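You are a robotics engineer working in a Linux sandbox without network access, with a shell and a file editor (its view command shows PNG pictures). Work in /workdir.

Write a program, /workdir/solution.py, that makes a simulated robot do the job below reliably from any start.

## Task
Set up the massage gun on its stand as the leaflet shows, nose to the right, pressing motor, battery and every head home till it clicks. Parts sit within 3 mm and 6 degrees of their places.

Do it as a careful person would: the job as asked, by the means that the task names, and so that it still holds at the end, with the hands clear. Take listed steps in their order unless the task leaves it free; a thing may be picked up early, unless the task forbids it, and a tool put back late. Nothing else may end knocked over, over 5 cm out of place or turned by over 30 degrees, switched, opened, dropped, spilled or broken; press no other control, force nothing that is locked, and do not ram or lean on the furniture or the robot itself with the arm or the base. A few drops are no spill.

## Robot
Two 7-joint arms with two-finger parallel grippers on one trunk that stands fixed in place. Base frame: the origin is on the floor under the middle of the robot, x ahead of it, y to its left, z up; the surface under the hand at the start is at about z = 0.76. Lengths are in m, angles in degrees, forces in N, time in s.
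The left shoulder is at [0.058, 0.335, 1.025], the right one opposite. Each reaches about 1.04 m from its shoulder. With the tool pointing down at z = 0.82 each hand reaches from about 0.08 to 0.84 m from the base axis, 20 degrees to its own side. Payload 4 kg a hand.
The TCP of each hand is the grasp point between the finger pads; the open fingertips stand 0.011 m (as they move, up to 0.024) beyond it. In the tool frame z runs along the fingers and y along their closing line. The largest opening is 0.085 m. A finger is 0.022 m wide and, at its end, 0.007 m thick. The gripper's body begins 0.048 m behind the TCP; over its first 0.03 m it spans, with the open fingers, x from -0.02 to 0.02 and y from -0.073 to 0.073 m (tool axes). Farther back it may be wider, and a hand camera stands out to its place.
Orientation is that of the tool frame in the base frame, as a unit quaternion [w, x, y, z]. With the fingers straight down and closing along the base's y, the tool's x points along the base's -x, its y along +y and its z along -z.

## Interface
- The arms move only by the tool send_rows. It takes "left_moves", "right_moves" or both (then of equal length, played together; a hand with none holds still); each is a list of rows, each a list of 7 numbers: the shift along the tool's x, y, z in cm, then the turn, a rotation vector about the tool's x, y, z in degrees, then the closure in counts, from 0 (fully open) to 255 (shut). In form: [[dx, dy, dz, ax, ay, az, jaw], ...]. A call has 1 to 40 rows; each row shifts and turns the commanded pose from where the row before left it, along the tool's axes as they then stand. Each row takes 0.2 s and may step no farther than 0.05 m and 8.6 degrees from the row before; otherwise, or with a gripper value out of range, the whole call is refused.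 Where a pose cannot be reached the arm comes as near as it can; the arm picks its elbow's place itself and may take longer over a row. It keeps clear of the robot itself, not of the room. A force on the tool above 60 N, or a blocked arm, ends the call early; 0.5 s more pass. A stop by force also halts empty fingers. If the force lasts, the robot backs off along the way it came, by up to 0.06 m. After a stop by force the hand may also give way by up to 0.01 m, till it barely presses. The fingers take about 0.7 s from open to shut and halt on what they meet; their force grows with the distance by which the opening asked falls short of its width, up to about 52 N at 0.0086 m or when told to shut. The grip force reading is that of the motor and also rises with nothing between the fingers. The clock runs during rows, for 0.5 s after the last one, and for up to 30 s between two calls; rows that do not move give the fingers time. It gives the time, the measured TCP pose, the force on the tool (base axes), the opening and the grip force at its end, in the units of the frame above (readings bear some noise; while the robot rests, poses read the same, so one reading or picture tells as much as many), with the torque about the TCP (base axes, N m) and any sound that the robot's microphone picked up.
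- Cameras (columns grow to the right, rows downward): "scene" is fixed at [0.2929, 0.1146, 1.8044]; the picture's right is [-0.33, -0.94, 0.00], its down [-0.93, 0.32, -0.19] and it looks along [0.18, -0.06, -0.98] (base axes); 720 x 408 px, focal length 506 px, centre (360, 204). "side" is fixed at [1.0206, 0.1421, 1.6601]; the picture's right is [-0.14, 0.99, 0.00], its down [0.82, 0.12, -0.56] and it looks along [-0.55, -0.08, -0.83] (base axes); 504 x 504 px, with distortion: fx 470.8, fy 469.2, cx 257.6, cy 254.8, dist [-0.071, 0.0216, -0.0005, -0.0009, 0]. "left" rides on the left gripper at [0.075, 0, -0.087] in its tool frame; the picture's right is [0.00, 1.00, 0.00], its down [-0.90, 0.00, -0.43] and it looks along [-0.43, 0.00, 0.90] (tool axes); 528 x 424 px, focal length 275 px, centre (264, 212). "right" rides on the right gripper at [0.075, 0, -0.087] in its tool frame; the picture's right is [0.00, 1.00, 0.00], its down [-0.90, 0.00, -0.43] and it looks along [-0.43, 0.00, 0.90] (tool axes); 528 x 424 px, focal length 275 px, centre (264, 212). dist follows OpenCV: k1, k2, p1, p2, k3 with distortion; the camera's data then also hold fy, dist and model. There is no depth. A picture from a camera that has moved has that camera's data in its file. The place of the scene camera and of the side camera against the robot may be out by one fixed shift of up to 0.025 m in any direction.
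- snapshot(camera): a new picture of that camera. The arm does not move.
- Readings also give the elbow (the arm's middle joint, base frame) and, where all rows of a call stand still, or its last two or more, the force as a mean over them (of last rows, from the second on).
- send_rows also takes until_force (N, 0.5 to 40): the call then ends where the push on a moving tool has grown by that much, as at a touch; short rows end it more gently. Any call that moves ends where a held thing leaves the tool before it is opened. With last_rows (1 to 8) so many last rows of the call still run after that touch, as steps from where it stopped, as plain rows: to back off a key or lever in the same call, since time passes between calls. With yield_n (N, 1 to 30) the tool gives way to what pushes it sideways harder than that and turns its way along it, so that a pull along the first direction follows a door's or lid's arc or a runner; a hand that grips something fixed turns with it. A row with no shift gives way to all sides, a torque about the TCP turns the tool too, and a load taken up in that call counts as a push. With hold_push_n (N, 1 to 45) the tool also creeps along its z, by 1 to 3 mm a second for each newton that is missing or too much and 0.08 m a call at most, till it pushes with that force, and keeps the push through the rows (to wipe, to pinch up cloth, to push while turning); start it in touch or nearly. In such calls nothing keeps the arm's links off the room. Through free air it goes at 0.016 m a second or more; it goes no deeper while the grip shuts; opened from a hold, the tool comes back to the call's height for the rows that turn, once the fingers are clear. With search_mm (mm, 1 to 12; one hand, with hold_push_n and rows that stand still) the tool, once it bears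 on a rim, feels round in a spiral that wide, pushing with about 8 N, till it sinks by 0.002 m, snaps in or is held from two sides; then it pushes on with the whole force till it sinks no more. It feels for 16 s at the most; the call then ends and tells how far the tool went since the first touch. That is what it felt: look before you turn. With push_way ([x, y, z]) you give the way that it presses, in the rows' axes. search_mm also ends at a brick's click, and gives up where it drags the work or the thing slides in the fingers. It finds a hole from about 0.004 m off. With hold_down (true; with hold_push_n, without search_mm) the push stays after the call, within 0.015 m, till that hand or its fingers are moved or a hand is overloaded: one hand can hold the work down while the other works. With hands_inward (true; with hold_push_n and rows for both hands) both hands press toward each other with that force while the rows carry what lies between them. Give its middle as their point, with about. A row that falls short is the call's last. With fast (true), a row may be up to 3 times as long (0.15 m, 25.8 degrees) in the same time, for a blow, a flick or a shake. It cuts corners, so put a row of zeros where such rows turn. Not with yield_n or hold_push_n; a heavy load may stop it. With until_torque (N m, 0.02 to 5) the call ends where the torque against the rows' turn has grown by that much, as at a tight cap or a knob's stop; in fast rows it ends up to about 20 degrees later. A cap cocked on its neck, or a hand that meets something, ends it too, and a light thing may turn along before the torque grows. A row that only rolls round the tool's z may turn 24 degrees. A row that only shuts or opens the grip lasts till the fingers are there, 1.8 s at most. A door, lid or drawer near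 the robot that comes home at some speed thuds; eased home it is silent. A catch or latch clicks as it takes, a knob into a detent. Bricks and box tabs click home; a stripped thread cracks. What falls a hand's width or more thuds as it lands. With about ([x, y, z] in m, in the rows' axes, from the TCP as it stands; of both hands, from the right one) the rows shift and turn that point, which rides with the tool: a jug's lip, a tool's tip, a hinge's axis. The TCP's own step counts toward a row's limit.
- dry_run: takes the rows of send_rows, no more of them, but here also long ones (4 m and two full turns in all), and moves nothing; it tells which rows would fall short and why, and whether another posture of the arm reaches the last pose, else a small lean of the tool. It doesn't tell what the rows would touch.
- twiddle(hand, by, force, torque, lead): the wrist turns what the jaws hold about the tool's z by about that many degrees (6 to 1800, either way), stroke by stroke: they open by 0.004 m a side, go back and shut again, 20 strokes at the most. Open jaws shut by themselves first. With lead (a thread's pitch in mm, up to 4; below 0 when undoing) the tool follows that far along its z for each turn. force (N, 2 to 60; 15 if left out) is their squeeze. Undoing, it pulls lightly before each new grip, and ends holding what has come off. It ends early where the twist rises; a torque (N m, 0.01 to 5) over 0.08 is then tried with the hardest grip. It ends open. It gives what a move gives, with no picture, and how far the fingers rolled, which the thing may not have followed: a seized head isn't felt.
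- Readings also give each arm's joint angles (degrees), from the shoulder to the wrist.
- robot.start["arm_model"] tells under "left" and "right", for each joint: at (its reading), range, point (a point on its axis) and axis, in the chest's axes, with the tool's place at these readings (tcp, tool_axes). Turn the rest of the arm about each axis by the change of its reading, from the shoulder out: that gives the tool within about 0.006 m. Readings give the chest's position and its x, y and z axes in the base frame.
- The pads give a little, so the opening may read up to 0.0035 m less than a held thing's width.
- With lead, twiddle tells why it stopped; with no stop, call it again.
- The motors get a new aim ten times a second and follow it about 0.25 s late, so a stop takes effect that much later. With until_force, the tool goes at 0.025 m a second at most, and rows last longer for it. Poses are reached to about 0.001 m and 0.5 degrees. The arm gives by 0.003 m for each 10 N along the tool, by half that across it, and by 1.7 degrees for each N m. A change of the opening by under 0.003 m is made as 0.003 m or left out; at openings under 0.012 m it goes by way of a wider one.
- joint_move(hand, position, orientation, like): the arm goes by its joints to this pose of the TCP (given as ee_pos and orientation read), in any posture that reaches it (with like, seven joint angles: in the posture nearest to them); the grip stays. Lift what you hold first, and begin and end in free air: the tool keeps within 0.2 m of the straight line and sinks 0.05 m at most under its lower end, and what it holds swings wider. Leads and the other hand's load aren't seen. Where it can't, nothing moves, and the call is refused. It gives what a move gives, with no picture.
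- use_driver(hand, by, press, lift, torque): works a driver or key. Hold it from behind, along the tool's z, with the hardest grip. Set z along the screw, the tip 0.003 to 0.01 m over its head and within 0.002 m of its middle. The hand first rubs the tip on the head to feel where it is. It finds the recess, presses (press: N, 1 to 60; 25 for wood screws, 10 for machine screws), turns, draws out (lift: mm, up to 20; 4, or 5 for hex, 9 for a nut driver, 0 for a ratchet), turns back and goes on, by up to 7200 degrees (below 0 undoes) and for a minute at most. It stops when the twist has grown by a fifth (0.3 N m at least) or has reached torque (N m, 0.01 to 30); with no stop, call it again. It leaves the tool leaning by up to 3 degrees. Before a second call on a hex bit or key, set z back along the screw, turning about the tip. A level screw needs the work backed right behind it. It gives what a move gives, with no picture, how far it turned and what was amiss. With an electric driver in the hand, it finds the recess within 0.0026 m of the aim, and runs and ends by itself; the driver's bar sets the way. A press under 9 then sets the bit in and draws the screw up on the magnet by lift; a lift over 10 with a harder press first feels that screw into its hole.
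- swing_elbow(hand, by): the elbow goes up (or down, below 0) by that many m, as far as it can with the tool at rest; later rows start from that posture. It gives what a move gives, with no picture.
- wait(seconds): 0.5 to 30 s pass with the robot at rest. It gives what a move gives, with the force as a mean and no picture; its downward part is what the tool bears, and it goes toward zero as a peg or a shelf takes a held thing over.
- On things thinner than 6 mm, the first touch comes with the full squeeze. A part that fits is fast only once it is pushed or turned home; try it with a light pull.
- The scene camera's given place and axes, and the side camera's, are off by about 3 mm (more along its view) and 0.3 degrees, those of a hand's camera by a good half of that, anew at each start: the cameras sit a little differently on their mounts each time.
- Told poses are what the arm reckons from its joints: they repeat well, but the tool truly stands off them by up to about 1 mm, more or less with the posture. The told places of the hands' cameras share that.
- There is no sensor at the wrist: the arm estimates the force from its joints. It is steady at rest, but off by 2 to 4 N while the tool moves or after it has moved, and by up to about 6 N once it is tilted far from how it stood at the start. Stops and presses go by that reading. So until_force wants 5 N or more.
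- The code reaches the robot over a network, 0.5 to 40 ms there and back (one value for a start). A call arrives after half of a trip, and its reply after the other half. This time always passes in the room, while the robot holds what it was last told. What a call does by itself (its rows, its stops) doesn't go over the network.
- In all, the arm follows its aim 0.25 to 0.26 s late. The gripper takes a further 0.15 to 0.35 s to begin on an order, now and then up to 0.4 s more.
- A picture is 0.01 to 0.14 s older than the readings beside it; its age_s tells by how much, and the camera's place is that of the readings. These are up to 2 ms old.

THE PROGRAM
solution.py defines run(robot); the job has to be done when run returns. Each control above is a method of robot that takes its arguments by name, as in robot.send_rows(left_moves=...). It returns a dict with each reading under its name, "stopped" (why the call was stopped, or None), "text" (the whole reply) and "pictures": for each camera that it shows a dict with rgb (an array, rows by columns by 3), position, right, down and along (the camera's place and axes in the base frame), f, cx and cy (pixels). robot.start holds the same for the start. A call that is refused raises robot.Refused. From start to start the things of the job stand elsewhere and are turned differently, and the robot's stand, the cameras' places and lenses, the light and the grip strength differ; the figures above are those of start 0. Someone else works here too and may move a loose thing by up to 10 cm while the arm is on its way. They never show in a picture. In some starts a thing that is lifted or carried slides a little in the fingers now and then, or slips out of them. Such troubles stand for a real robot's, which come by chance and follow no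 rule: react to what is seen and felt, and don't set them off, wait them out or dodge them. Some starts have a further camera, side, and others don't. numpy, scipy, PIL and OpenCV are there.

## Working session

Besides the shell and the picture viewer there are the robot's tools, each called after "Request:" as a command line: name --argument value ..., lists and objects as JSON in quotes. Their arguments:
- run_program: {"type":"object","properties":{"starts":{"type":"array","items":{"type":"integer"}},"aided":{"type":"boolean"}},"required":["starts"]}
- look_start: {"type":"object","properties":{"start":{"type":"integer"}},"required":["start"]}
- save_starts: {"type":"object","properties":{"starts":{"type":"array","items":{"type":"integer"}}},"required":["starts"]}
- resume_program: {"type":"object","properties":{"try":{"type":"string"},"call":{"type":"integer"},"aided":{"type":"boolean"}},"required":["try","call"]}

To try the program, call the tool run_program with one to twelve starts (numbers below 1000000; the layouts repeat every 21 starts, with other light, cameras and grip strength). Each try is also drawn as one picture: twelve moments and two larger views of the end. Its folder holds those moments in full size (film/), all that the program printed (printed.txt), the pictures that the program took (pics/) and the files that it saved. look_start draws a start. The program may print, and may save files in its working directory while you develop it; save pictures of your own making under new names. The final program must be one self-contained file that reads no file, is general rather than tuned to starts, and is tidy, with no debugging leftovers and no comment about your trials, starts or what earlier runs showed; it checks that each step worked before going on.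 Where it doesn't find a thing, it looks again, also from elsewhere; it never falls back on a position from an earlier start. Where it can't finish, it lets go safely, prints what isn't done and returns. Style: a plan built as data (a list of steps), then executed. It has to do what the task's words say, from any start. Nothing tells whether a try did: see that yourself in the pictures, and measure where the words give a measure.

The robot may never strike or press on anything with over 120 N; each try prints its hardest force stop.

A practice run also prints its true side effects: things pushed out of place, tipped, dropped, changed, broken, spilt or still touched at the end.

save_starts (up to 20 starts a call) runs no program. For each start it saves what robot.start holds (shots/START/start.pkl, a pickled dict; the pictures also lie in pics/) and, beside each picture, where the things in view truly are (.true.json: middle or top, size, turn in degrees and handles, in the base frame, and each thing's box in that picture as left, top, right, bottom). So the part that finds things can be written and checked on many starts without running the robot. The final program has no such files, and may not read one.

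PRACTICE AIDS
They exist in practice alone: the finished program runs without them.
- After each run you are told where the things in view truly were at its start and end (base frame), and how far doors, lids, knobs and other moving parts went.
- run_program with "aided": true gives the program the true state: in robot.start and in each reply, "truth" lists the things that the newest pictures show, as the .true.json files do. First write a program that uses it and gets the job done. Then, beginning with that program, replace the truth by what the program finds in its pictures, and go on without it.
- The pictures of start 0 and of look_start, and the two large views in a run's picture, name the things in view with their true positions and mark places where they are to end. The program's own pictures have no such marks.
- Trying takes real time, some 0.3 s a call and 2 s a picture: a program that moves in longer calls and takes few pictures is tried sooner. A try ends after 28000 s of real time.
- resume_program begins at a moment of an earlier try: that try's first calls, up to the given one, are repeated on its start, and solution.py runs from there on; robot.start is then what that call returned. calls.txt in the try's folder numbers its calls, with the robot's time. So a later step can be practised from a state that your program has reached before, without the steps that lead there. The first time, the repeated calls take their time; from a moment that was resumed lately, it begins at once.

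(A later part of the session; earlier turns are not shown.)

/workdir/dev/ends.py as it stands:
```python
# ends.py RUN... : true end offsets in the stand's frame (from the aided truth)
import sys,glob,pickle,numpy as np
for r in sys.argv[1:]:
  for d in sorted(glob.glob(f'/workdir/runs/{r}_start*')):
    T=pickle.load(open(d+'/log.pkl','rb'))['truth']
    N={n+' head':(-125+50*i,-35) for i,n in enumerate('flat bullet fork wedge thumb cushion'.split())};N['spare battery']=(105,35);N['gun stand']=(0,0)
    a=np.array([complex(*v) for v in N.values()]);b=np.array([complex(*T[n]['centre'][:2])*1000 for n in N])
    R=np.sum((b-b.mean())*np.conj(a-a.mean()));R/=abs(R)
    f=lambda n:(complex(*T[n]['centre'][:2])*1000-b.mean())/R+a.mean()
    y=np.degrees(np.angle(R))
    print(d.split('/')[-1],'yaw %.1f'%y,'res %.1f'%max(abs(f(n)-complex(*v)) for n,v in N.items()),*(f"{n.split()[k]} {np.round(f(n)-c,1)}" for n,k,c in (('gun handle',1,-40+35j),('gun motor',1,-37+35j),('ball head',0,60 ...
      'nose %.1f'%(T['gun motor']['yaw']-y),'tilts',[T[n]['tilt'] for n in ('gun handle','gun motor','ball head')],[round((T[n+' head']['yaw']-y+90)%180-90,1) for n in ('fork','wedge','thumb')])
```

Request:
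run_program --starts '[778,2355,5443,8491,16326,27335,46677,64066,86117,116673,168019,259265]' --aided true

```text
start 778: the program ran to its end; ended at 1097 s after 740 calls; force stops 0; side effects: none; picture: runs/029_start778/film.png
truly, at the start (base frame, m): gun stand middle [0.608, -0.027, 0.79], turned -89.0 degrees; gun handle middle [0.709, -0.334, 0.836], turned 80.0 degrees; gun motor middle [0.549, 0.23, 0.819], turned -89.0 degrees; spare battery middle [0.776, -0.328, 0.786], turned -32.0 degrees; flat head middle [0.6, -0.225, 0.788], turned -117.0 degrees; bullet head middle [0.64, -0.317, 0.817], turned 1.0 degrees; fork head middle [0.519, -0.254, 0.782], turned -80.0 degrees; wedge head middle [0.626, 0.263, 0.814], turned 1.0 degrees; thumb head middle [0.703, 0.185, 0.814], turned 1.0 degrees; cushion head middle [0.628, 0.183, 0.812], turned 1.0 degrees; ball head middle [0.701, 0.265, 0.818], turned 1.0 degrees
truly, at the end (base frame, m): gun stand middle [0.609, -0.027, 0.79], turned -89.0 degrees; gun handle middle [0.644, 0.014, 0.842], turned 98.0 degrees; gun motor middle [0.644, 0.011, 0.925], turned -88.0 degrees; spare battery middle [0.647, -0.132, 0.816], turned -99.0 degrees; flat head middle [0.572, 0.097, 0.816], turned -166.0 degrees; bullet head middle [0.572, 0.046, 0.825], turned 57.0 degrees; fork head middle [0.574, -0.003, 0.824], turned 92.0 degrees; wedge head middle [0.575, -0.053, 0.822], turned -88.0 degrees; thumb head middle [0.576, -0.103, 0.822], turned 89.0 degrees; cushion head middle [0.578, -0.153, 0.82], turned -34.0 degrees; ball head middle [0.648, -0.086, 0.932], turned -180.0 degrees; red gym shorts middle [0.652, 0.466, 0.79], its own corners (two of the hem, then the upper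 outer ends) [[0.608, 0.353, 0.785], [0.581, 0.468, 0.761], [0.728, 0.502, 0.762], [0.628, 0.332, 0.767]], the middle of its top edge [0.775, 0.431, 0.776], 19% lying open
truly, parts that move: A-marked box front latch turns from 0 (shut) to 165 (open) degrees: 165 at the start, 165 to 165 on the way, 165 at the end; grey latch tongue turns from 0 (shut) to 20 (open) degrees: 0 at the start, 0 to 0 on the way, 0 at the end; kitchen scale tare button slides from 0 (shut) to 2 (open) mm: -0 at the start, -0 to -0 on the way, -0 at the end; collar grip turns from 0 (shut) to 40 (open) degrees: -0 at the start, -0 to -0 on the way, -0 at the end
Not done: check the set (out of place: thumb).

start 2355: the program ran to its end; ended at 1041 s after 698 calls; force stops 0; side effects: none; picture: runs/029_start2355/film.png
truly, at the start (base frame, m): gun stand middle [0.618, -0.117, 0.79], turned -90.0 degrees; gun handle middle [0.544, -0.325, 0.836], turned 0.0 degrees; gun motor middle [0.564, 0.142, 0.819], turned -90.0 degrees; spare battery middle [0.717, -0.379, 0.793], turned 135.0 degrees; flat head middle [0.593, -0.355, 0.788], turned -143.0 degrees; bullet head middle [0.696, -0.527, 0.772], turned -84.0 degrees; fork head middle [0.522, -0.445, 0.777], turned 29.0 degrees; wedge head middle [0.641, 0.173, 0.814], turned 0.0 degrees; thumb head middle [0.717, 0.094, 0.814], turned 0.0 degrees; cushion head middle [0.642, 0.093, 0.812], turned 0.0 degrees; ball head middle [0.716, 0.174, 0.818], turned 0.0 degrees; drying board middle [0.643, -0.117, 0.779], turned -90.0 degrees; grey latch tongue middle [0.773, -0.274, 0.904], turned to 0.0 degrees (shut 0.0, open 20.0); A-marked box front latch middle [0.783, -0.274, 0.911], turned to 165.0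 degrees (shut 0.0, open 165.0)
truly, at the end (base frame, m): gun stand middle [0.619, -0.117, 0.79], turned -90.0 degrees; gun handle middle [0.655, -0.077, 0.842], turned 24.0 degrees; gun motor middle [0.655, -0.08, 0.925], turned -88.0 degrees; spare battery middle [0.656, -0.222, 0.816], turned 154.0 degrees; flat head middle [0.584, 0.008, 0.816], turned 174.0 degrees; bullet head middle [0.585, -0.042, 0.825], turned 151.0 degrees; fork head middle [0.585, -0.092, 0.825], turned 91.0 degrees; wedge head middle [0.585, -0.142, 0.822], turned -90.0 degrees; thumb head middle [0.585, -0.192, 0.822], turned 88.0 degrees; cushion head middle [0.586, -0.242, 0.82], turned 3.0 degrees; ball head middle [0.658, -0.177, 0.932], turned -180.0 degrees; red gym shorts middle [0.652, 0.366, 0.79], its own corners (two of the hem, then the upper outer ends) [[0.608, 0.253, 0.785], [0.581, 0.368, 0.761], [0.728, 0.402, 0.762], [0.628, 0.232, 0.767]], the middle of its top edge [0.775, 0.331, 0.776], 19% lying open
truly, parts that move: grey latch tongue turns from 0 (shut) to 20 (open) degrees: 0 at the start, 0 to 0 on the way, 0 at the end; A-marked box front latch turns from 0 (shut) to 165 (open) degrees: 165 at the start, 165 to 165 on the way, 165 at the end; kitchen scale tare button slides from 0 (shut) to 2 (open) mm: -0 at the start, -0 to -0 on the way, -0 at the end; collar grip turns from 0 (shut) to 40 (open) degrees: -0 at the start, -0 to -0 on the way, -0 at the end

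start 5443: the program ran to its end; ended at 1116 s after 761 calls; force stops 0; side effects: none; picture: runs/029_start5443/film.png
truly, at the start (base frame, m): gun stand middle [0.61, -0.052, 0.79], turned -88.0 degrees; gun handle middle [0.544, -0.278, 0.836], turned -92.0 degrees; gun motor middle [0.546, 0.205, 0.819], turned -88.0 degrees; spare battery middle [0.874, -0.32, 0.779], turned -170.0 degrees; flat head middle [0.644, -0.261, 0.808], turned 2.0 degrees; bullet head middle [0.7, -0.272, 0.786], turned 48.0 degrees; fork head middle [0.567, -0.344, 0.815], turned 2.0 degrees; wedge head middle [0.622, 0.239, 0.814], turned 2.0 degrees; thumb head middle [0.701, 0.162, 0.814], turned 2.0 degrees; cushion head middle [0.626, 0.159, 0.812], turned 2.0 degrees; ball head middle [0.697, 0.242, 0.818], turned 2.0 degrees; grey latch tongue middle [0.77, -0.204, 0.904], turned to 0.0 degrees (shut 0.0, open 20.0); red gym shorts middle [0.652, 0.466, 0.79], its own corners (two of the hem, then the upper outer ends) [[0.608, 0.354, 0.785], [0.581, 0.468, 0.761], [0.728, 0.502, 0.762], [0.628, 0.332, 0.767]], the middle of its top edge [0.775, 0.432, 0.776], 19% lying open; drying board middle [0.635, -0.051, 0.779], turned -88.0 degrees; A-marked box front latch middle [0.779, -0.203, 0.911], turned to 165.0 degrees (shut 0.0, open 165.0)
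truly, at the end (base frame, m): gun stand middle [0.611, -0.051, 0.79], turned -88.0 degrees; gun handle middle [0.645, -0.01, 0.842], turned -85.0 degrees; gun motor middle [0.645, -0.013, 0.925], turned -87.0 degrees; spare battery middle [0.651, -0.155, 0.816], turned -109.0 degrees; flat head middle [0.571, 0.072, 0.816], turned 44.0 degrees; bullet head middle [0.573, 0.022, 0.826], turned -156.0 degrees; fork head middle [0.575, -0.028, 0.824], turned 92.0 degrees; wedge head middle [0.578, -0.078, 0.822], turned -88.0 degrees; thumb head middle [0.58, -0.128, 0.822], turned 93.0 degrees; cushion head middle [0.582, -0.178, 0.82], turned 18.0 degrees; ball head middle [0.651, -0.11, 0.932], turned -178.0 degrees; red gym shorts middle [0.652, 0.466, 0.79], its own corners (two of the hem, then the upper outer ends) [[0.608, 0.354, 0.785], [0.581, 0.468, 0.761], [0.728, 0.502, 0.762], [0.628, 0.332, 0.767]], the middle of its top edge [0.775, 0.432, 0.776], 19% lying open
truly, parts that move: grey latch tongue turns from 0 (shut) to 20 (open) degrees: 0 at the start, 0 to 0 on the way, 0 at the end; A-marked box front latch turns from 0 (shut) to 165 (open) degrees: 165 at the start, 165 to 165 on the way, 165 at the end; kitchen scale tare button slides from 0 (shut) to 2 (open) mm: -0 at the start, -0 to -0 on the way, -0 at the end; collar grip turns from 0 (shut) to 40 (open) degrees: -0 at the start, -0 to -0 on the way, -0 at the end; collar grip turns from 0 (shut) to 40 (open) degrees: -0 at the start, -0 to -0 on the way, -0 at the end; collar grip turns from 0 (shut) to 40 (open) degrees: -0 at the start, -0 to -0 on the way, -0 at the end; collar grip turns from 0 (shut) to 40 (open) degrees: -0 at the start, -0 to -0 on the way, -0 at the end

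start 8491: the program ran to its end; ended at 944 s after 648 calls; force stops 0; side effects: none; picture: runs/029_start8491/film.png
truly, at the start (base frame, m): gun stand middle [0.57, -0.065, 0.79], turned -90.0 degrees; gun handle middle [0.517, -0.275, 0.836], turned -90.0 degrees; gun motor middle [0.517, 0.194, 0.819], turned -90.0 degrees; spare battery middle [0.755, -0.388, 0.779], turned -23.0 degrees; flat head middle [0.595, -0.275, 0.808], turned 0.0 degrees; bullet head middle [0.595, -0.355, 0.817], turned 0.0 degrees; fork head middle [0.473, -0.398, 0.777], turned -167.0 degrees; wedge head middle [0.595, 0.225, 0.814], turned 0.0 degrees; thumb head middle [0.67, 0.145, 0.814], turned 0.0 degrees; cushion head middle [0.595, 0.145, 0.812], turned 0.0 degrees; ball head middle [0.67, 0.225, 0.818], turned 0.0 degrees; grey latch tongue middle [0.723, -0.224, 0.904], turned to 0.0 degrees (shut 0.0, open 20.0); A-marked box front latch middle [0.733, -0.224, 0.911], turned to 165.0 degrees (shut 0.0, open 165.0); drying board middle [0.595, -0.065, 0.779], turned -90.0 degrees
truly, at the end (base frame, m): gun stand middle [0.57, -0.065, 0.79], turned -90.0 degrees; gun handle middle [0.606, -0.026, 0.842], turned -57.0 degrees; gun motor middle [0.606, -0.029, 0.925], turned -89.0 degrees; spare battery middle [0.607, -0.17, 0.816], turned 23.0 degrees; flat head middle [0.536, 0.06, 0.816], turned 40.0 degrees; bullet head middle [0.537, 0.01, 0.825], turned 40.0 degrees; fork head middle [0.536, -0.04, 0.824], turned 88.0 degrees; wedge head middle [0.536, -0.09, 0.822], turned -90.0 degrees; thumb head middle [0.536, -0.14, 0.822], turned 91.0 degrees; cushion head middle [0.536, -0.19, 0.82], turned 10.0 degrees; ball head middle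 [0.609, -0.126, 0.932], turned -180.0 degrees; red gym shorts middle [0.602, 0.416, 0.79], its own corners (two of the hem, then the upper outer ends) [[0.558, 0.303, 0.785], [0.531, 0.418, 0.761], [0.678, 0.452, 0.762], [0.578, 0.282, 0.767]], the middle of its top edge [0.725, 0.381, 0.776], 19% lying open
truly, parts that move: grey latch tongue turns from 0 (shut) to 20 (open) degrees: 0 at the start, 0 to 0 on the way, 0 at the end; A-marked box front latch turns from 0 (shut) to 165 (open) degrees: 165 at the start, 165 to 165 on the way, 165 at the end; kitchen scale tare button slides from 0 (shut) to 2 (open) mm: -0 at the start, -0 to -0 on the way, -0 at the end; grey latch tongue turns from 0 (shut) to 20 (open) degrees: 0 at the start, 0 to 0 on the way, 0 at the end; grey latch tongue turns from 0 (shut) to 20 (open) degrees: 0 at the start, 0 to 0 on the way, 0 at the end; collar grip turns from 0 (shut) to 40 (open) degrees: -0 at the start, -0 to -0 on the way, -0 at the end

start 16326: the program ran to its end; ended at 1069 s after 723 calls; force stops 0; side effects: none; picture: runs/029_start16326/film.png
truly, at the start (base frame, m): gun stand middle [0.624, 0.091, 0.79], turned -89.0 degrees; gun handle middle [0.551, -0.114, 0.836], turned 38.0 degrees; gun motor middle [0.565, 0.348, 0.819], turned -89.0 degrees; spare battery middle [0.717, -0.208, 0.793], turned -40.0 degrees; flat head middle [0.612, -0.108, 0.789], turned -85.0 degrees; bullet head middle [0.604, -0.181, 0.803], turned 124.0 degrees; fork head middle [0.611, -0.244, 0.783], turned -4.0 degrees; wedge head middle [0.642, 0.381, 0.814], turned 1.0 degrees; thumb head middle [0.719, 0.303, 0.814], turned 1.0 degrees; cushion head middle [0.644, 0.301, 0.812],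 turned 1.0 degrees; ball head middle [0.717, 0.383, 0.818], turned 1.0 degrees; grey latch tongue middle [0.773, -0.074, 0.904], turned to 0.0 degrees (shut 0.0, open 20.0); A-marked box front latch middle [0.783, -0.074, 0.911], turned to 165.0 degrees (shut 0.0, open 165.0); drying board middle [0.649, 0.091, 0.779], turned -89.0 degrees
truly, at the end (base frame, m): gun stand middle [0.624, 0.091, 0.79], turned -89.0 degrees; gun handle middle [0.66, 0.131, 0.842], turned 58.0 degrees; gun motor middle [0.66, 0.128, 0.925], turned -87.0 degrees; spare battery middle [0.663, -0.013, 0.816], turned 149.0 degrees; flat head middle [0.587, 0.215, 0.816], turned 140.0 degrees; bullet head middle [0.589, 0.165, 0.825], turned -120.0 degrees; fork head middle [0.59, 0.115, 0.824], turned 91.0 degrees; wedge head middle [0.591, 0.065, 0.822], turned -88.0 degrees; thumb head middle [0.592, 0.015, 0.822], turned -89.0 degrees; cushion head middle [0.593, -0.035, 0.82], turned -10.0 degrees; ball head middle [0.664, 0.031, 0.932], turned -178.0 degrees; red gym shorts middle [0.652, 0.566, 0.79], its own corners (two of the hem, then the upper outer ends) [[0.608, 0.453, 0.785], [0.581, 0.568, 0.761], [0.728, 0.602, 0.762], [0.628, 0.432, 0.767]], the middle of its top edge [0.775, 0.531, 0.776], 19% lying open
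truly, parts that move: grey latch tongue turns from 0 (shut) to 20 (open) degrees: 0 at the start, 0 to 0 on the way, 0 at the end; A-marked box front latch turns from 0 (shut) to 165 (open) degrees: 165 at the start, 165 to 165 on the way, 165 at the end; kitchen scale tare button slides from 0 (shut) to 2 (open) mm: -0 at the start, -0 to -0 on the way, -0 at the end

start 27335: the program ran to its end; ended at 1102 s after 749 calls; force stops 0; side effects: none; picture: runs/029_start27335/film.png
truly, at the start (base frame, m): gun stand middle [0.659, -0.024, 0.79], turned -91.0 degrees; gun handle middle [0.591, -0.215, 0.836], turned -165.0 degrees; gun motor middle [0.609, 0.236, 0.819], turned -91.0 degrees; spare battery middle [0.776, -0.293, 0.793], turned -142.0 degrees; flat head middle [0.682, -0.234, 0.808], turned -1.0 degrees; bullet head middle [0.727, -0.324, 0.786], turned -124.0 degrees; fork head middle [0.643, -0.308, 0.785], turned -171.0 degrees; wedge head middle [0.688, 0.266, 0.814], turned -1.0 degrees; thumb head middle [0.762, 0.185, 0.814], turned -1.0 degrees; cushion head middle [0.687, 0.186, 0.812], turned -1.0 degrees; ball head middle [0.763, 0.265, 0.818], turned -1.0 degrees
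truly, at the end (base frame, m): gun stand middle [0.66, -0.024, 0.79], turned -91.0 degrees; gun handle middle [0.697, 0.016, 0.842], turned -172.0 degrees; gun motor middle [0.697, 0.013, 0.925], turned -89.0 degrees; spare battery middle [0.695, -0.129, 0.816], turned -110.0 degrees; flat head middle [0.628, 0.102, 0.816], turned 16.0 degrees; bullet head middle [0.627, 0.052, 0.825], turned 168.0 degrees; fork head middle [0.626, 0.002, 0.824], turned 88.0 degrees; wedge head middle [0.626, -0.048, 0.823], turned -91.0 degrees; thumb head middle [0.625, -0.098, 0.822], turned 89.0 degrees; cushion head middle [0.625, -0.148, 0.82], turned -1.0 degrees; ball head middle [0.698, -0.084, 0.932], turned -180.0 degrees; red gym shorts middle [0.702, 0.466, 0.79], its own corners (two of the hem, then the upper outer ends) [[0.658, 0.353, 0.785], [0.631, 0.468, 0.761], [0.778, 0.502, 0.762], [0.678, 0.332, 0.767]], the middle of its top edge [0.825, 0.431, 0.776], 19% lying open
truly, parts that move: grey latch tongue turns from 0 (shut) to 20 (open) degrees: 0 at the start, 0 to 0 on the way, 0 at the end; A-marked box front latch turns from 0 (shut) to 165 (open) degrees: 165 at the start, 165 to 165 on the way, 165 at the end; collar grip turns from 0 (shut) to 40 (open) degrees: -0 at the start, -0 to -0 on the way, -0 at the end; kitchen scale tare button slides from 0 (shut) to 2 (open) mm: -0 at the start, -0 to -0 on the way, -0 at the end

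start 46677: the program ran to its end; ended at 915 s after 632 calls; force stops 0; side effects: none; picture: runs/029_start46677/film.png
truly, at the start (base frame, m): gun stand middle [0.57, 0.085, 0.79], turned -90.0 degrees; gun handle middle [0.51, -0.138, 0.836], turned 172.0 degrees; gun motor middle [0.517, 0.344, 0.819], turned -90.0 degrees; spare battery middle [0.667, -0.165, 0.81], turned -90.0 degrees; flat head middle [0.595, -0.125, 0.808], turned 0.0 degrees; bullet head middle [0.648, -0.232, 0.786], turned 161.0 degrees; fork head middle [0.515, -0.205, 0.815], turned 0.0 degrees; wedge head middle [0.595, 0.375, 0.814], turned 0.0 degrees; thumb head middle [0.67, 0.295, 0.814], turned 0.0 degrees; cushion head middle [0.595, 0.295, 0.812], turned 0.0 degrees; ball head middle [0.67, 0.375, 0.818], turned 0.0 degrees; red gym shorts middle [0.602, 0.566, 0.79], its own corners (two of the hem, then the upper outer ends) [[0.558, 0.453, 0.785], [0.531, 0.568, 0.761], [0.678, 0.602, 0.762], [0.578, 0.432, 0.767]], the middle of its top edge [0.725, 0.531, 0.776], 19% lying open; grey latch tongue middle [0.723, -0.074, 0.904], turned to 0.0 degrees (shut 0.0, open 20.0); A-marked box front latch middle [0.733, -0.074, 0.911], turned to 165.0 degrees (shut 0.0, open 165.0); drying board middle [0.595, 0.085, 0.779], turned -90.0 degrees; massage gun leaflet middle [0.851, 0.331, 0.893], turned -92.0 degrees
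truly, at the end (base frame, m): gun stand middle [0.571, 0.085, 0.79], turned -90.0 degrees; gun handle middle [0.607, 0.125, 0.842], turned -153.0 degrees; gun motor middle [0.607, 0.122, 0.925], turned -88.0 degrees; spare battery middle [0.607, -0.02, 0.816], turned -74.0 degrees; flat head middle [0.537, 0.21, 0.816], turned -1.0 degrees; bullet head middle [0.537, 0.16, 0.825], turned 66.0 degrees; fork head middle [0.537, 0.11, 0.824], turned 91.0 degrees; wedge head middle [0.537, 0.06, 0.822], turned -89.0 degrees; thumb head middle [0.537, 0.01, 0.822], turned -90.0 degrees; cushion head middle [0.537, -0.04, 0.82], turned -26.0 degrees; ball head middle [0.61, 0.025, 0.932], turned -179.0 degrees; red gym shorts middle [0.602, 0.566, 0.79], its own corners (two of the hem, then the upper outer ends) [[0.558, 0.453, 0.785], [0.531, 0.568, 0.761], [0.678, 0.602, 0.762], [0.578, 0.432, 0.767]], the middle of its top edge [0.725, 0.531, 0.776], 19% lying open
truly, parts that move: grey latch tongue turns from 0 (shut) to 20 (open) degrees: 0 at the start, 0 to 0 on the way, 0 at the end; A-marked box front latch turns from 0 (shut) to 165 (open) degrees: 165 at the start, 165 to 165 on the way, 165 at the end; kitchen scale tare button slides from 0 (shut) to 2 (open) mm: -0 at the start, -0 to -0 on the way, -0 at the end; collar grip turns from 0 (shut) to 40 (open) degrees: -0 at the start, -0 to -0 on the way, -0 at the end

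start 64066: the program ran to its end; ended at 1058 s after 724 calls; force stops 0; side effects: none; picture: runs/029_start64066/film.png
truly, at the start (base frame, m): gun stand middle [0.617, -0.02, 0.79], turned -90.0 degrees; gun handle middle [0.56, -0.24, 0.836], turned 95.0 degrees; gun motor middle [0.564, 0.239, 0.819], turned -90.0 degrees; spare battery middle [0.841, -0.365, 0.779], turned 156.0 degrees; flat head middle [0.642, -0.23, 0.808], turned 0.0 degrees; bullet head middle [0.642, -0.31, 0.817], turned 0.0 degrees; fork head middle [0.519, -0.334, 0.777], turned -174.0 degrees; wedge head middle [0.642, 0.27, 0.814], turned 0.0 degrees; thumb head middle [0.717, 0.19, 0.814], turned 0.0 degrees; cushion head middle [0.642, 0.19, 0.812], turned 0.0 degrees; ball head middle [0.717, 0.27, 0.818], turned 0.0 degrees; grey latch tongue middle [0.773, -0.174, 0.904], turned to 0.0 degrees (shut 0.0, open 20.0); A-marked box front latch middle [0.783, -0.174, 0.911], turned to 165.0 degrees (shut 0.0, open 165.0); drying board middle [0.642, -0.02, 0.779], turned -90.0 degrees
truly, at the end (base frame, m): gun stand middle [0.618, -0.02, 0.79], turned -90.0 degrees; gun handle middle [0.654, 0.019, 0.842], turned 153.0 degrees; gun motor middle [0.654, 0.016, 0.925], turned -90.0 degrees; spare battery middle [0.654, -0.125, 0.817], turned 78.0 degrees; flat head middle [0.584, 0.105, 0.816], turned 28.0 degrees; bullet head middle [0.584, 0.055, 0.825], turned 54.0 degrees; fork head middle [0.584, 0.005, 0.824], turned 91.0 degrees; wedge head middle [0.584, -0.045, 0.822], turned -89.0 degrees; thumb head middle [0.584, -0.095, 0.822], turned 88.0 degrees; cushion head middle [0.584, -0.145, 0.82], turned -34.0 degrees; ball head middle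 [0.654, -0.081, 0.932], turned 180.0 degrees; red gym shorts middle [0.652, 0.466, 0.79], its own corners (two of the hem, then the upper outer ends) [[0.608, 0.353, 0.785], [0.581, 0.468, 0.761], [0.728, 0.502, 0.762], [0.628, 0.332, 0.767]], the middle of its top edge [0.775, 0.431, 0.776], 19% lying open
truly, parts that move: grey latch tongue turns from 0 (shut) to 20 (open) degrees: 0 at the start, 0 to 0 on the way, 0 at the end; A-marked box front latch turns from 0 (shut) to 165 (open) degrees: 165 at the start, 165 to 165 on the way, 165 at the end; kitchen scale tare button slides from 0 (shut) to 2 (open) mm: -0 at the start, -0 to -0 on the way, -0 at the end; collar grip turns from 0 (shut) to 40 (open) degrees: -0 at the start, -0 to -0 on the way, -0 at the end; collar grip turns from 0 (shut) to 40 (open) degrees: -0 at the start, -0 to -0 on the way, -0 at the end; collar grip turns from 0 (shut) to 40 (open) degrees: -0 at the start, -0 to -0 on the way, -0 at the end; collar grip turns from 0 (shut) to 40 (open) degrees: -0 at the start, -0 to -0 on the way, -0 at the end; collar grip turns from 0 (shut) to 40 (open) degrees: -0 at the start, -0 to -0 on the way, -0 at the end

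start 86117: the program ran to its end; ended at 1095 s after 752 calls; force stops 0; side effects: none; picture: runs/029_start86117/film.png
truly, at the start (base frame, m): gun stand middle [0.561, -0.012, 0.79], turned -91.0 degrees; gun handle middle [0.638, -0.338, 0.836], turned 135.0 degrees; gun motor middle [0.512, 0.248, 0.819], turned -91.0 degrees; spare battery middle [0.668, -0.261, 0.793], turned -151.0 degrees; flat head middle [0.582, -0.222, 0.808], turned -1.0 degrees; bullet head middle [0.542, -0.308, 0.786], turned -95.0 degrees; fork head middle [0.504, -0.38, 0.771], turned -12.0 degrees; wedge head middle [0.591, 0.278, 0.814], turned -1.0 degrees; thumb head middle [0.664, 0.197, 0.814], turned -1.0 degrees; cushion head middle [0.589, 0.198, 0.812], turned -1.0 degrees; ball head middle [0.666, 0.277, 0.818], turned -1.0 degrees; grey latch tongue middle [0.723, -0.174, 0.904], turned to 0.0 degrees (shut 0.0, open 20.0); A-marked box front latch middle [0.733, -0.174, 0.911], turned to 165.0 degrees (shut 0.0, open 165.0); drying board middle [0.586, -0.012, 0.779], turned -91.0 degrees
truly, at the end (base frame, m): gun stand middle [0.561, -0.012, 0.79], turned -91.0 degrees; gun handle middle [0.598, 0.028, 0.842], turned 169.0 degrees; gun motor middle [0.598, 0.025, 0.925], turned -91.0 degrees; spare battery middle [0.595, -0.117, 0.817], turned 105.0 degrees; flat head middle [0.529, 0.114, 0.816], turned 57.0 degrees; bullet head middle [0.529, 0.064, 0.825], turned -169.0 degrees; fork head middle [0.528, 0.014, 0.824], turned 89.0 degrees; wedge head middle [0.527, -0.036, 0.822], turned -91.0 degrees; thumb head middle [0.526, -0.086, 0.822], turned 89.0 degrees; cushion head middle [0.525, -0.136, 0.82], turned -30.0 degrees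; ball head middle [0.596, -0.072, 0.932], turned 178.0 degrees; red gym shorts middle [0.602, 0.466, 0.79], its own corners (two of the hem, then the upper outer ends) [[0.558, 0.353, 0.785], [0.531, 0.468, 0.761], [0.678, 0.502, 0.762], [0.578, 0.332, 0.767]], the middle of its top edge [0.725, 0.431, 0.776], 19% lying open
truly, parts that move: grey latch tongue turns from 0 (shut) to 20 (open) degrees: 0 at the start, 0 to 0 on the way, 0 at the end; A-marked box front latch turns from 0 (shut) to 165 (open) degrees: 165 at the start, 165 to 165 on the way, 165 at the end; kitchen scale tare button slides from 0 (shut) to 2 (open) mm: -0 at the start, -0 to -0 on the way, -0 at the end; collar grip turns from 0 (shut) to 40 (open) degrees: -0 at the start, -0 to -0 on the way, -0 at the end

start 116673: the program ran to its end; ended at 1030 s after 705 calls; force stops 0; side effects: none; picture: runs/029_start116673/film.png
truly, at the start (base frame, m): gun stand middle [0.615, -0.091, 0.79], turned -92.0 degrees; gun handle middle [0.555, -0.299, 0.836], turned -92.0 degrees; gun motor middle [0.571, 0.169, 0.819], turned -92.0 degrees; spare battery middle [0.711, -0.369, 0.793], turned -152.0 degrees; flat head middle [0.678, -0.294, 0.788], turned 45.0 degrees; bullet head middle [0.54, -0.506, 0.772], turned -129.0 degrees; fork head middle [0.55, -0.379, 0.815], turned -2.0 degrees; wedge head middle [0.65, 0.198, 0.814], turned -2.0 degrees; thumb head middle [0.722, 0.115, 0.814], turned -2.0 degrees; cushion head middle [0.647, 0.118, 0.812], turned -2.0 degrees; ball head middle [0.725, 0.195, 0.818], turned -2.0 degrees; grey latch tongue middle [0.773, -0.224, 0.904], turned to 0.0 degrees (shut 0.0, open 20.0); A-marked box front latch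 middle [0.783, -0.224, 0.911], turned to 165.0 degrees (shut 0.0, open 165.0); red gym shorts middle [0.652, 0.416, 0.79], its own corners (two of the hem, then the upper outer ends) [[0.608, 0.303, 0.785], [0.581, 0.418, 0.761], [0.728, 0.452, 0.762], [0.628, 0.282, 0.767]], the middle of its top edge [0.775, 0.381, 0.776], 19% lying open; drying board middle [0.64, -0.092, 0.779], turned -92.0 degrees
truly, at the end (base frame, m): gun stand middle [0.616, -0.091, 0.79], turned -92.0 degrees; gun handle middle [0.653, -0.053, 0.842], turned -68.0 degrees; gun motor middle [0.653, -0.056, 0.925], turned -91.0 degrees; spare battery middle [0.648, -0.197, 0.816], turned -98.0 degrees; flat head middle [0.587, 0.035, 0.816], turned 95.0 degrees; bullet head middle [0.584, -0.015, 0.826], turned 14.0 degrees; fork head middle [0.583, -0.065, 0.824], turned 88.0 degrees; wedge head middle [0.581, -0.115, 0.822], turned -91.0 degrees; thumb head middle [0.579, -0.165, 0.822], turned 88.0 degrees; cushion head middle [0.578, -0.215, 0.82], turned 37.0 degrees; ball head middle [0.651, -0.153, 0.932], turned 178.0 degrees; red gym shorts middle [0.652, 0.416, 0.79], its own corners (two of the hem, then the upper outer ends) [[0.608, 0.303, 0.785], [0.581, 0.418, 0.761], [0.728, 0.452, 0.762], [0.628, 0.282, 0.767]], the middle of its top edge [0.775, 0.381, 0.776], 19% lying open
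truly, parts that move: grey latch tongue turns from 0 (shut) to 20 (open) degrees: 0 at the start, 0 to 0 on the way, 0 at the end; A-marked box front latch turns from 0 (shut) to 165 (open) degrees: 165 at the start, 165 to 165 on the way, 165 at the end; kitchen scale tare button slides from 0 (shut) to 2 (open) mm: -0 at the start, -0 to -0 on the way, -0 at the end; grey latch tongue turns from 0 (shut) to 20 (open) degrees: 0 at the start, 0 to 0 on the way, 0 at the end; grey latch tongue turns from 0 (shut) to 20 (open) degrees: 0 at the start, 0 to 0 on the way, 0 at the end

start 168019: the program ran to its end; ended at 1098 s after 767 calls; force stops 0; side effects: none; picture: runs/029_start168019/film.png
truly, at the start (base frame, m): gun stand middle [0.666, -0.028, 0.79], turned -91.0 degrees; gun handle middle [0.61, -0.257, 0.836], turned -16.0 degrees; gun motor middle [0.617, 0.232, 0.819], turned -91.0 degrees; spare battery middle [0.747, -0.269, 0.793], turned -161.0 degrees; flat head middle [0.687, -0.238, 0.808], turned -1.0 degrees; bullet head middle [0.723, -0.329, 0.786], turned -100.0 degrees; fork head middle [0.557, -0.327, 0.771], turned 177.0 degrees; wedge head middle [0.695, 0.262, 0.814], turned -1.0 degrees; thumb head middle [0.769, 0.18, 0.814], turned -1.0 degrees; cushion head middle [0.694, 0.182, 0.812], turned -1.0 degrees; ball head middle [0.77, 0.26, 0.818], turned -1.0 degrees; drying board middle [0.691, -0.028, 0.779], turned -91.0 degrees; red gym shorts middle [0.702, 0.466, 0.79], its own corners (two of the hem, then the upper outer ends) [[0.658, 0.354, 0.785], [0.631, 0.468, 0.761], [0.778, 0.502, 0.762], [0.678, 0.332, 0.767]], the middle of its top edge [0.825, 0.432, 0.776], 19% lying open
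truly, at the end (base frame, m): gun stand middle [0.666, -0.027, 0.79], turned -91.0 degrees; gun handle middle [0.703, 0.012, 0.842], turned -30.0 degrees; gun motor middle [0.703, 0.009, 0.925], turned -90.0 degrees; spare battery middle [0.7, -0.133, 0.817], turned -78.0 degrees; flat head middle [0.634, 0.098, 0.816], turned 15.0 degrees; bullet head middle [0.634, 0.048, 0.825], turned 176.0 degrees; fork head middle [0.633, -0.002, 0.824], turned 89.0 degrees; wedge head middle [0.632, -0.052, 0.823], turned -90.0 degrees; thumb head middle [0.631, -0.102, 0.822], turned 87.0 degrees; cushion head middle [0.63, -0.152, 0.82], turned -1.0 degrees; ball head middle [0.703, -0.088, 0.932], turned 179.0 degrees; red gym shorts middle [0.702, 0.466, 0.79], its own corners (two of the hem, then the upper outer ends) [[0.658, 0.354, 0.785], [0.631, 0.468, 0.761], [0.778, 0.502, 0.762], [0.678, 0.332, 0.767]], the middle of its top edge [0.825, 0.432, 0.776], 19% lying open
truly, parts that move: kitchen scale tare button slides from 0 (shut) to 2 (open) mm: -0 at the start, -0 to -0 on the way, -0 at the end; grey latch tongue turns from 0 (shut) to 20 (open) degrees: 0 at the start, 0 to 0 on the way, 0 at the end; A-marked box front latch turns from 0 (shut) to 165 (open) degrees: 165 at the start, 165 to 165 on the way, 165 at the end; collar grip turns from 0 (shut) to 40 (open) degrees: -0 at the start, -0 to -0 on the way, -0 at the end

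start 259265: the program ran to its end; ended at 1041 s after 709 calls; force stops 0; side effects: none; picture: runs/029_start259265/film.png
truly, at the start (base frame, m): gun stand middle [0.664, -0.059, 0.79], turned -93.0 degrees; gun handle middle [0.608, -0.295, 0.836], turned -133.0 degrees; gun motor middle [0.623, 0.202, 0.819], turned -93.0 degrees; spare battery middle [0.766, -0.335, 0.793], turned 164.0 degrees; flat head middle [0.728, -0.262, 0.789], turned -31.0 degrees; bullet head middle [0.675, -0.35, 0.817], turned -3.0 degrees; fork head middle [0.608, -0.426, 0.771], turned 167.0 degrees; wedge head middle [0.702, 0.23, 0.814], turned -3.0 degrees; thumb head middle [0.773, 0.146, 0.814], turned -3.0 degrees; cushion head middle [0.698, 0.15, 0.812], turned -3.0 degrees; ball head middle [0.777, 0.226, 0.818], turned -3.0 degrees
truly, at the end (base frame, m): gun stand middle [0.664, -0.059, 0.79], turned -93.0 degrees; gun handle middle [0.702, -0.02, 0.842], turned -79.0 degrees; gun motor middle [0.702, -0.023, 0.925], turned -92.0 degrees; spare battery middle [0.696, -0.165, 0.816], turned 168.0 degrees; flat head middle [0.637, 0.067, 0.816], turned -128.0 degrees; bullet head middle [0.634, 0.018, 0.825], turned 50.0 degrees; fork head middle [0.632, -0.032, 0.824], turned -93.0 degrees; wedge head middle [0.63, -0.082, 0.823], turned -93.0 degrees; thumb head middle [0.627, -0.132, 0.822], turned 86.0 degrees; cushion head middle [0.625, -0.182, 0.82], turned 2.0 degrees; ball head middle [0.699, -0.121, 0.932], turned 177.0 degrees; red gym shorts middle [0.702, 0.416, 0.79], its own corners (two of the hem, then the upper outer ends) [[0.658, 0.303, 0.785], [0.631, 0.418, 0.761], [0.778, 0.452, 0.762], [0.678, 0.282, 0.767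]], the middle of its top edge [0.825, 0.381, 0.776], 19% lying open
truly, parts that move: grey latch tongue turns from 0 (shut) to 20 (open) degrees: 0 at the start, 0 to 0 on the way, 0 at the end; A-marked box front latch turns from 0 (shut) to 165 (open) degrees: 165 at the start, 165 to 165 on the way, 165 at the end; kitchen scale tare button slides from 0 (shut) to 2 (open) mm: -0 at the start, -0 to -0 on the way, -0 at the end
```

```bash
cd /workdir; ls; cat mk.sh; cat dev/sum.sh; ls -d *run* tries/* 2>/dev/null | tail -30
```

```text
cam.py
dev
keep
mk.sh
pics
rect.py
runs
shots
solution.py
src
src_bak3
src_bak4
src_bak5
src_bak6
start0
tr.py
v
#!/bin/bash
# mk.sh [extra dev files...] : builds solution.py
cd /workdir
python3 - "$@" <<'P'
import sys,glob
parts=[open(f).read().rstrip('\n') for f in sorted(glob.glob('src/[a-z]_*.py'))]
s='\n\n\n'.join(parts)+'\n'
for f in sys.argv[1:]: s+=open(f).read()
open('solution.py','w').write(s)
compile(s,'solution.py','exec')
P
wc -l solution.py
#!/bin/bash
# sum.sh RUN : keeps the pictures and sums up the notes
cd /workdir
for d in runs/$1_start*; do
  [ -d $d/pics ] && { mkdir -p keep/$(basename $d); cp -rn $d/pics $d/film keep/$(basename $d)/ 2>/dev/null; }
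  echo "== $(basename $d): $(grep DONE $d/notes.txt | sed 's/.*DONE //' | cut -c1-3 | tr '\n' ' ') $(tail -1 $d/calls.txt | cut -d' ' -f1-3) lead $(grep -c '] lead' $d/notes.txt) pecks $(grep 'enter' $d/notes.txt | grep -c '|')"
  grep -E '!!|Traceback|Error' $d/notes.txt | grep -v refused | sed 's/^\[[0-9]* [0-9]*s\] !! //' | sort | uniq -c | sort -rn | head -8 | tr '\n' ';' | tr -s ' '; echo
done
runs
```

```bash
cd /workdir; dev/sum.sh 029 2>&1 | cut -c1-260 | head -120; python3 dev/ends.py 029 2>&1 | cut -c1-260
```

```text
== 029_start116673: bat han mot bal for wed thu cus bul fla  705 1030.2 s lead 0 pecks 1

== 029_start16326: bat han mot bal for wed thu cus bul fla  722 1069.2 s lead 1 pecks 0

== 029_start168019: bat han mot bal for wed thu cus bul fla  767 1098.2 s lead 0 pecks 0
 1 the right arm was stopped on its way;
== 029_start2355: bat han mot bal for wed thu cus bul fla  698 1041.3 s lead 0 pecks 0
 1 there is no place to look from; 1 the ball has slid in the fingers;
== 029_start259265: bat han mot bal for wed thu cus bul fla  709 1040.8 s lead 0 pecks 0

== 029_start27335: bat han mot bal for wed thu cus bul fla  749 1101.7 s lead 0 pecks 0

== 029_start46677: bat han mot bal for wed thu cus bul fla  632 914.9 s lead 0 pecks 0

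== 029_start5443: bat han mot bal for wed thu cus bul fla  761 1115.9 s lead 0 pecks 0

== 029_start64066: bat han mot bal for wed thu cus bul fla  724 1058.4 s lead 0 pecks 1

== 029_start778: bat han mot bal for wed thu cus bul fla  740 1097.1 s lead 0 pecks 2
 1 out of place: thumb;
== 029_start8491: bat han mot bal for wed thu cus bul fla  648 943.7 s lead 0 pecks 0
 1 there is no place to look from; 1 the ball has slid in the fingers;
== 029_start86117: bat han mot bal for wed thu cus bul fla  752 1095.1 s lead 0 pecks 0

029_start116673 yaw -92.0 res 0.8 handle (0.6-0.2j) motor (0.6-0.1j) ball (0.6+1.3j) nose 1.0 tilts [0, 0, 90] [np.float64(0.0), np.float64(1.0), np.float64(0.0)]
029_start16326 yaw -88.6 res 1.2 handle (0.7+0.8j) motor (0.7+0.7j) ball (0.8+2.4j) nose 1.6 tilts [0, 0, 90] [np.float64(-0.4), np.float64(0.6), np.float64(-0.4)]
029_start168019 yaw -91.0 res 1.2 handle (-0.1+0.2j) motor (-0.1+0.3j) ball (-0.1+1.9j) nose 1.0 tilts [0, 0, 90] [np.float64(-0.0), np.float64(1.0), np.float64(-2.0)]
029_start2355 yaw -89.7 res 0.9 handle (0.3+0.3j) motor (0.3+0.3j) ball (0.4+2.7j) nose 1.7 tilts [0, 0, 90] [np.float64(0.7), np.float64(-0.3), np.float64(-2.3)]
029_start259265 yaw -92.7 res 1.6 handle (-0.4-0.4j) motor (-0.4-0.3j) ball (0.6+1.3j) nose 0.7 tilts [0, 0, 90] [np.float64(-0.3), np.float64(-0.3), np.float64(-1.3)]
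029_start27335 yaw -90.7 res 1.1 handle (0.1+0.5j) motor (0.1+0.5j) ball 2.7j nose 1.7 tilts [0, 0, 90] [np.float64(-1.3), np.float64(-0.3), np.float64(-0.3)]
029_start46677 yaw -90.0 res 0.9 handle 0.1j motor 0.1j ball 3.1j nose 2.0 tilts [0, 0, 90] [np.float64(1.0), np.float64(1.0), np.float64(-0.0)]
029_start5443 yaw -87.4 res 0.6 handle (0.1+0.4j) motor (0.1+0.3j) ball (0.3+1.9j) nose 0.4 tilts [0, 0, 90] [np.float64(-0.6), np.float64(-0.6), np.float64(0.4)]
029_start64066 yaw -90.0 res 0.9 handle (1+0.1j) motor (1+0.1j) ball (1+0.1j) nose -0.0 tilts [0, 0, 90] [np.float64(1.0), np.float64(1.0), np.float64(-2.0)]
029_start778 yaw -88.6 res 1.0 handle (-0.5+0.6j) motor (-0.5+0.5j) ball (-0.4+2.1j) nose 0.6 tilts [0, 0, 90] [np.float64(0.6), np.float64(0.6), np.float64(-2.4)]
029_start8491 yaw -90.0 res 1.1 handle (1-0.1j) motor (1-0.1j) ball (1+2.9j) nose 1.0 tilts [0, 0, 90] [np.float64(-2.0), np.float64(-0.0), np.float64(1.0)]
029_start86117 yaw -91.0 res 1.2 handle (-0.3+0.2j) motor (-0.3+0.2j) ball (-0.2-0j) nose 0.0 tilts [0, 0, 90] [np.float64(0.0), np.float64(0.0), np.float64(0.0)]
```

```bash
cd /workdir; tail -15 runs/029_start778/notes.txt | cut -c1-400; echo; for d in runs/029_start*; do grep -i -E 'verify|check' $d/notes.txt | tail -2 | cut -c1-420; done
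```

```text
[627 937s] measure bullet n2 q0.69 host0.56 chg 0.9mm 2.2deg off[0.9 0.4 60.1] 2.2deg err[-0.4 -0.8 -0.3] t2/0
[632 942s] measure bullet n2 q0.64 host0.56 chg 0.4mm 0.2deg off[0.0 0.6 27.6] 0.4deg err[0.4 -0.3 -0.9] t0/2
[638 952s] enter bullet F2:17.5/[0.3 0.3]/0.2 | F2:17.7/[1.3 0.8]/0.2 | F4:5.3/[-1.6 -0.7]/0.2 True
[644 958s] press bullet F6:5.3/[-1.7 -0.6]/0.1 | F9:5.3/[-1.7 -0.5]/0.1 | F12:4.8/[-1.7 -0.5]/0.3 | F15:4.0/[-1.6 -0.4]/0.3 | F14:-0.0/[-1.5 -0.3]/0.4 click | F5:-0.0/[-1.5 -0.3]/0.3 True
[647 964s] install DONE bullet
[663 989s] locate flat q0.64 err[0.2 -0.1 0.7] t74/75
[663 989s] next_move flat direct r2.5 p75 z47 w38+20
[678 1013s] grasp flat w37.2/38 err[-0.2 -0.4 0.6] t74/75
[695 1038s] measure flat n2 q0.55 host0.53 chg 0.8mm 0.7deg off[0.6 1.1 60.1] 0.5deg err[0.5 0.8 -0.6] t1/1
[700 1043s] measure flat n2 q0.64 host0.59 chg 0.6mm 0.3deg off[-0.3 -0.1 26.8] 0.5deg err[0.3 0.5 -1.0] t1/1
[702 1047s] enter flat F4:11.2/[-0.1 0.1]/0.2 True
[712 1055s] press flat F5:11.2/[-0.2 0.2]/0.2 | F6:9.0/[-0.2 0.2]/0.5 | F7:6.3/[-0.3 0.0]/0.5 | F11:5.8/[-0.2 0.3]/0.7 | F14:5.3/[-0.2 0.3]/0.8 | F18:4.4/[0.2 -0.5]/0.9 | F21:4.0/[0.6 -0.6]/0.8 | F23:3.4/[0.6 -0.5]/1.0 | F23:-0.3/[0.6 -0.6]/0.9 click | F5:-0.3/[0.5 -0.5]/0.8 True
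[715 1061s] install DONE flat
[730 1078s] verify battery:0.6mm 0.5deg handle:0.8mm 0.8deg motor:0.9mm 1.6deg ball:1.2mm 0.6deg fork:0.3mm 0.4deg wedge:0.7mm 1.2deg thumb:0.8mm 6.8deg cushion:0.2mm 0.0deg bullet:0.9mm 0.2deg flat:0.3mm 0.3deg
[740 1097s] !! out of place: thumb

[702 1024s] verify battery:0.3mm 0.9deg handle:1.6mm 0.7deg motor:1.8mm 1.4deg ball:1.1mm 0.4deg fork:0.6mm 0.8deg wedge:0.9mm 0.7deg thumb:0.9mm 0.3deg cushion:0.6mm 0.4deg bullet:1.6mm 1.2deg flat:1.0mm 1.0deg
[714 1053s] verify battery:0.9mm 0.2deg handle:1.5mm 0.5deg motor:1.7mm 1.6deg ball:0.9mm 1.2deg fork:0.2mm 1.1deg wedge:0.9mm 0.6deg thumb:0.2mm 2.4deg cushion:0.4mm 1.3deg bullet:0.2mm 0.6deg flat:0.7mm 0.7deg
[763 1092s] verify battery:0.8mm 1.0deg handle:0.9mm 0.7deg motor:1.3mm 1.1deg ball:0.4mm 0.9deg fork:0.8mm 0.9deg wedge:1.3mm 1.1deg thumb:0.7mm 3.7deg cushion:0.6mm 0.7deg bullet:1.2mm 0.5deg flat:0.6mm 0.1deg
[688 1022s] verify battery:0.3mm 0.3deg handle:0.6mm 0.6deg motor:1.0mm 1.7deg ball:1.1mm 0.8deg fork:1.3mm 0.5deg wedge:1.1mm 2.3deg thumb:1.0mm 3.6deg cushion:0.7mm 0.2deg bullet:0.8mm 0.9deg flat:0.3mm 0.6deg
[700 1022s] verify battery:0.3mm 0.4deg handle:0.2mm 0.3deg motor:0.5mm 1.1deg ball:1.1mm 0.7deg fork:0.6mm 0.5deg wedge:1.1mm 0.5deg thumb:1.1mm 1.0deg cushion:0.7mm 0.1deg bullet:1.0mm 0.3deg flat:1.3mm 1.7deg
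[745 1093s] verify battery:0.6mm 0.6deg handle:1.2mm 0.6deg motor:1.1mm 1.5deg ball:1.4mm 2.6deg fork:0.8mm 1.0deg wedge:1.2mm 1.4deg thumb:1.1mm 3.6deg cushion:0.3mm 0.2deg bullet:0.9mm 0.6deg flat:0.4mm 0.4deg
[628 908s] verify battery:0.3mm 0.1deg handle:1.4mm 0.7deg motor:1.3mm 1.7deg ball:0.5mm 0.1deg fork:0.4mm 0.4deg wedge:0.7mm 3.0deg thumb:0.6mm 0.9deg cushion:0.6mm 0.5deg bullet:0.4mm 0.2deg flat:0.4mm 0.1deg
[758 1110s] verify battery:0.5mm 1.0deg handle:0.6mm 0.1deg motor:0.8mm 0.7deg ball:0.6mm 0.4deg fork:0.2mm 0.2deg wedge:1.0mm 1.9deg thumb:0.6mm 0.3deg cushion:0.4mm 0.3deg bullet:1.2mm 1.1deg flat:0.1mm 0.1deg
[718 1047s] verify battery:0.8mm 0.2deg handle:1.0mm 0.4deg motor:1.6mm 0.5deg ball:0.4mm 0.2deg fork:0.6mm 1.2deg wedge:0.8mm 2.0deg thumb:0.8mm 2.3deg cushion:0.3mm 0.6deg bullet:0.6mm 0.4deg flat:0.4mm 0.2deg
[730 1078s] verify battery:0.6mm 0.5deg handle:0.8mm 0.8deg motor:0.9mm 1.6deg ball:1.2mm 0.6deg fork:0.3mm 0.4deg wedge:0.7mm 1.2deg thumb:0.8mm 6.8deg cushion:0.2mm 0.0deg bullet:0.9mm 0.2deg flat:0.3mm 0.3deg
[642 932s] verify battery:0.3mm 0.7deg handle:0.9mm 0.3deg motor:0.4mm 1.5deg ball:0.8mm 0.2deg fork:0.5mm 1.3deg wedge:0.9mm 1.7deg thumb:0.3mm 0.8deg cushion:0.1mm 0.1deg bullet:0.8mm 0.8deg flat:0.6mm 0.2deg
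[747 1086s] verify battery:1.0mm 0.5deg handle:0.6mm 0.2deg motor:1.3mm 0.5deg ball:0.6mm 1.3deg fork:0.6mm 0.7deg wedge:1.0mm 0.8deg thumb:1.2mm 1.3deg cushion:0.2mm 0.7deg bullet:0.6mm 0.9deg flat:0.5mm 0.5deg
```

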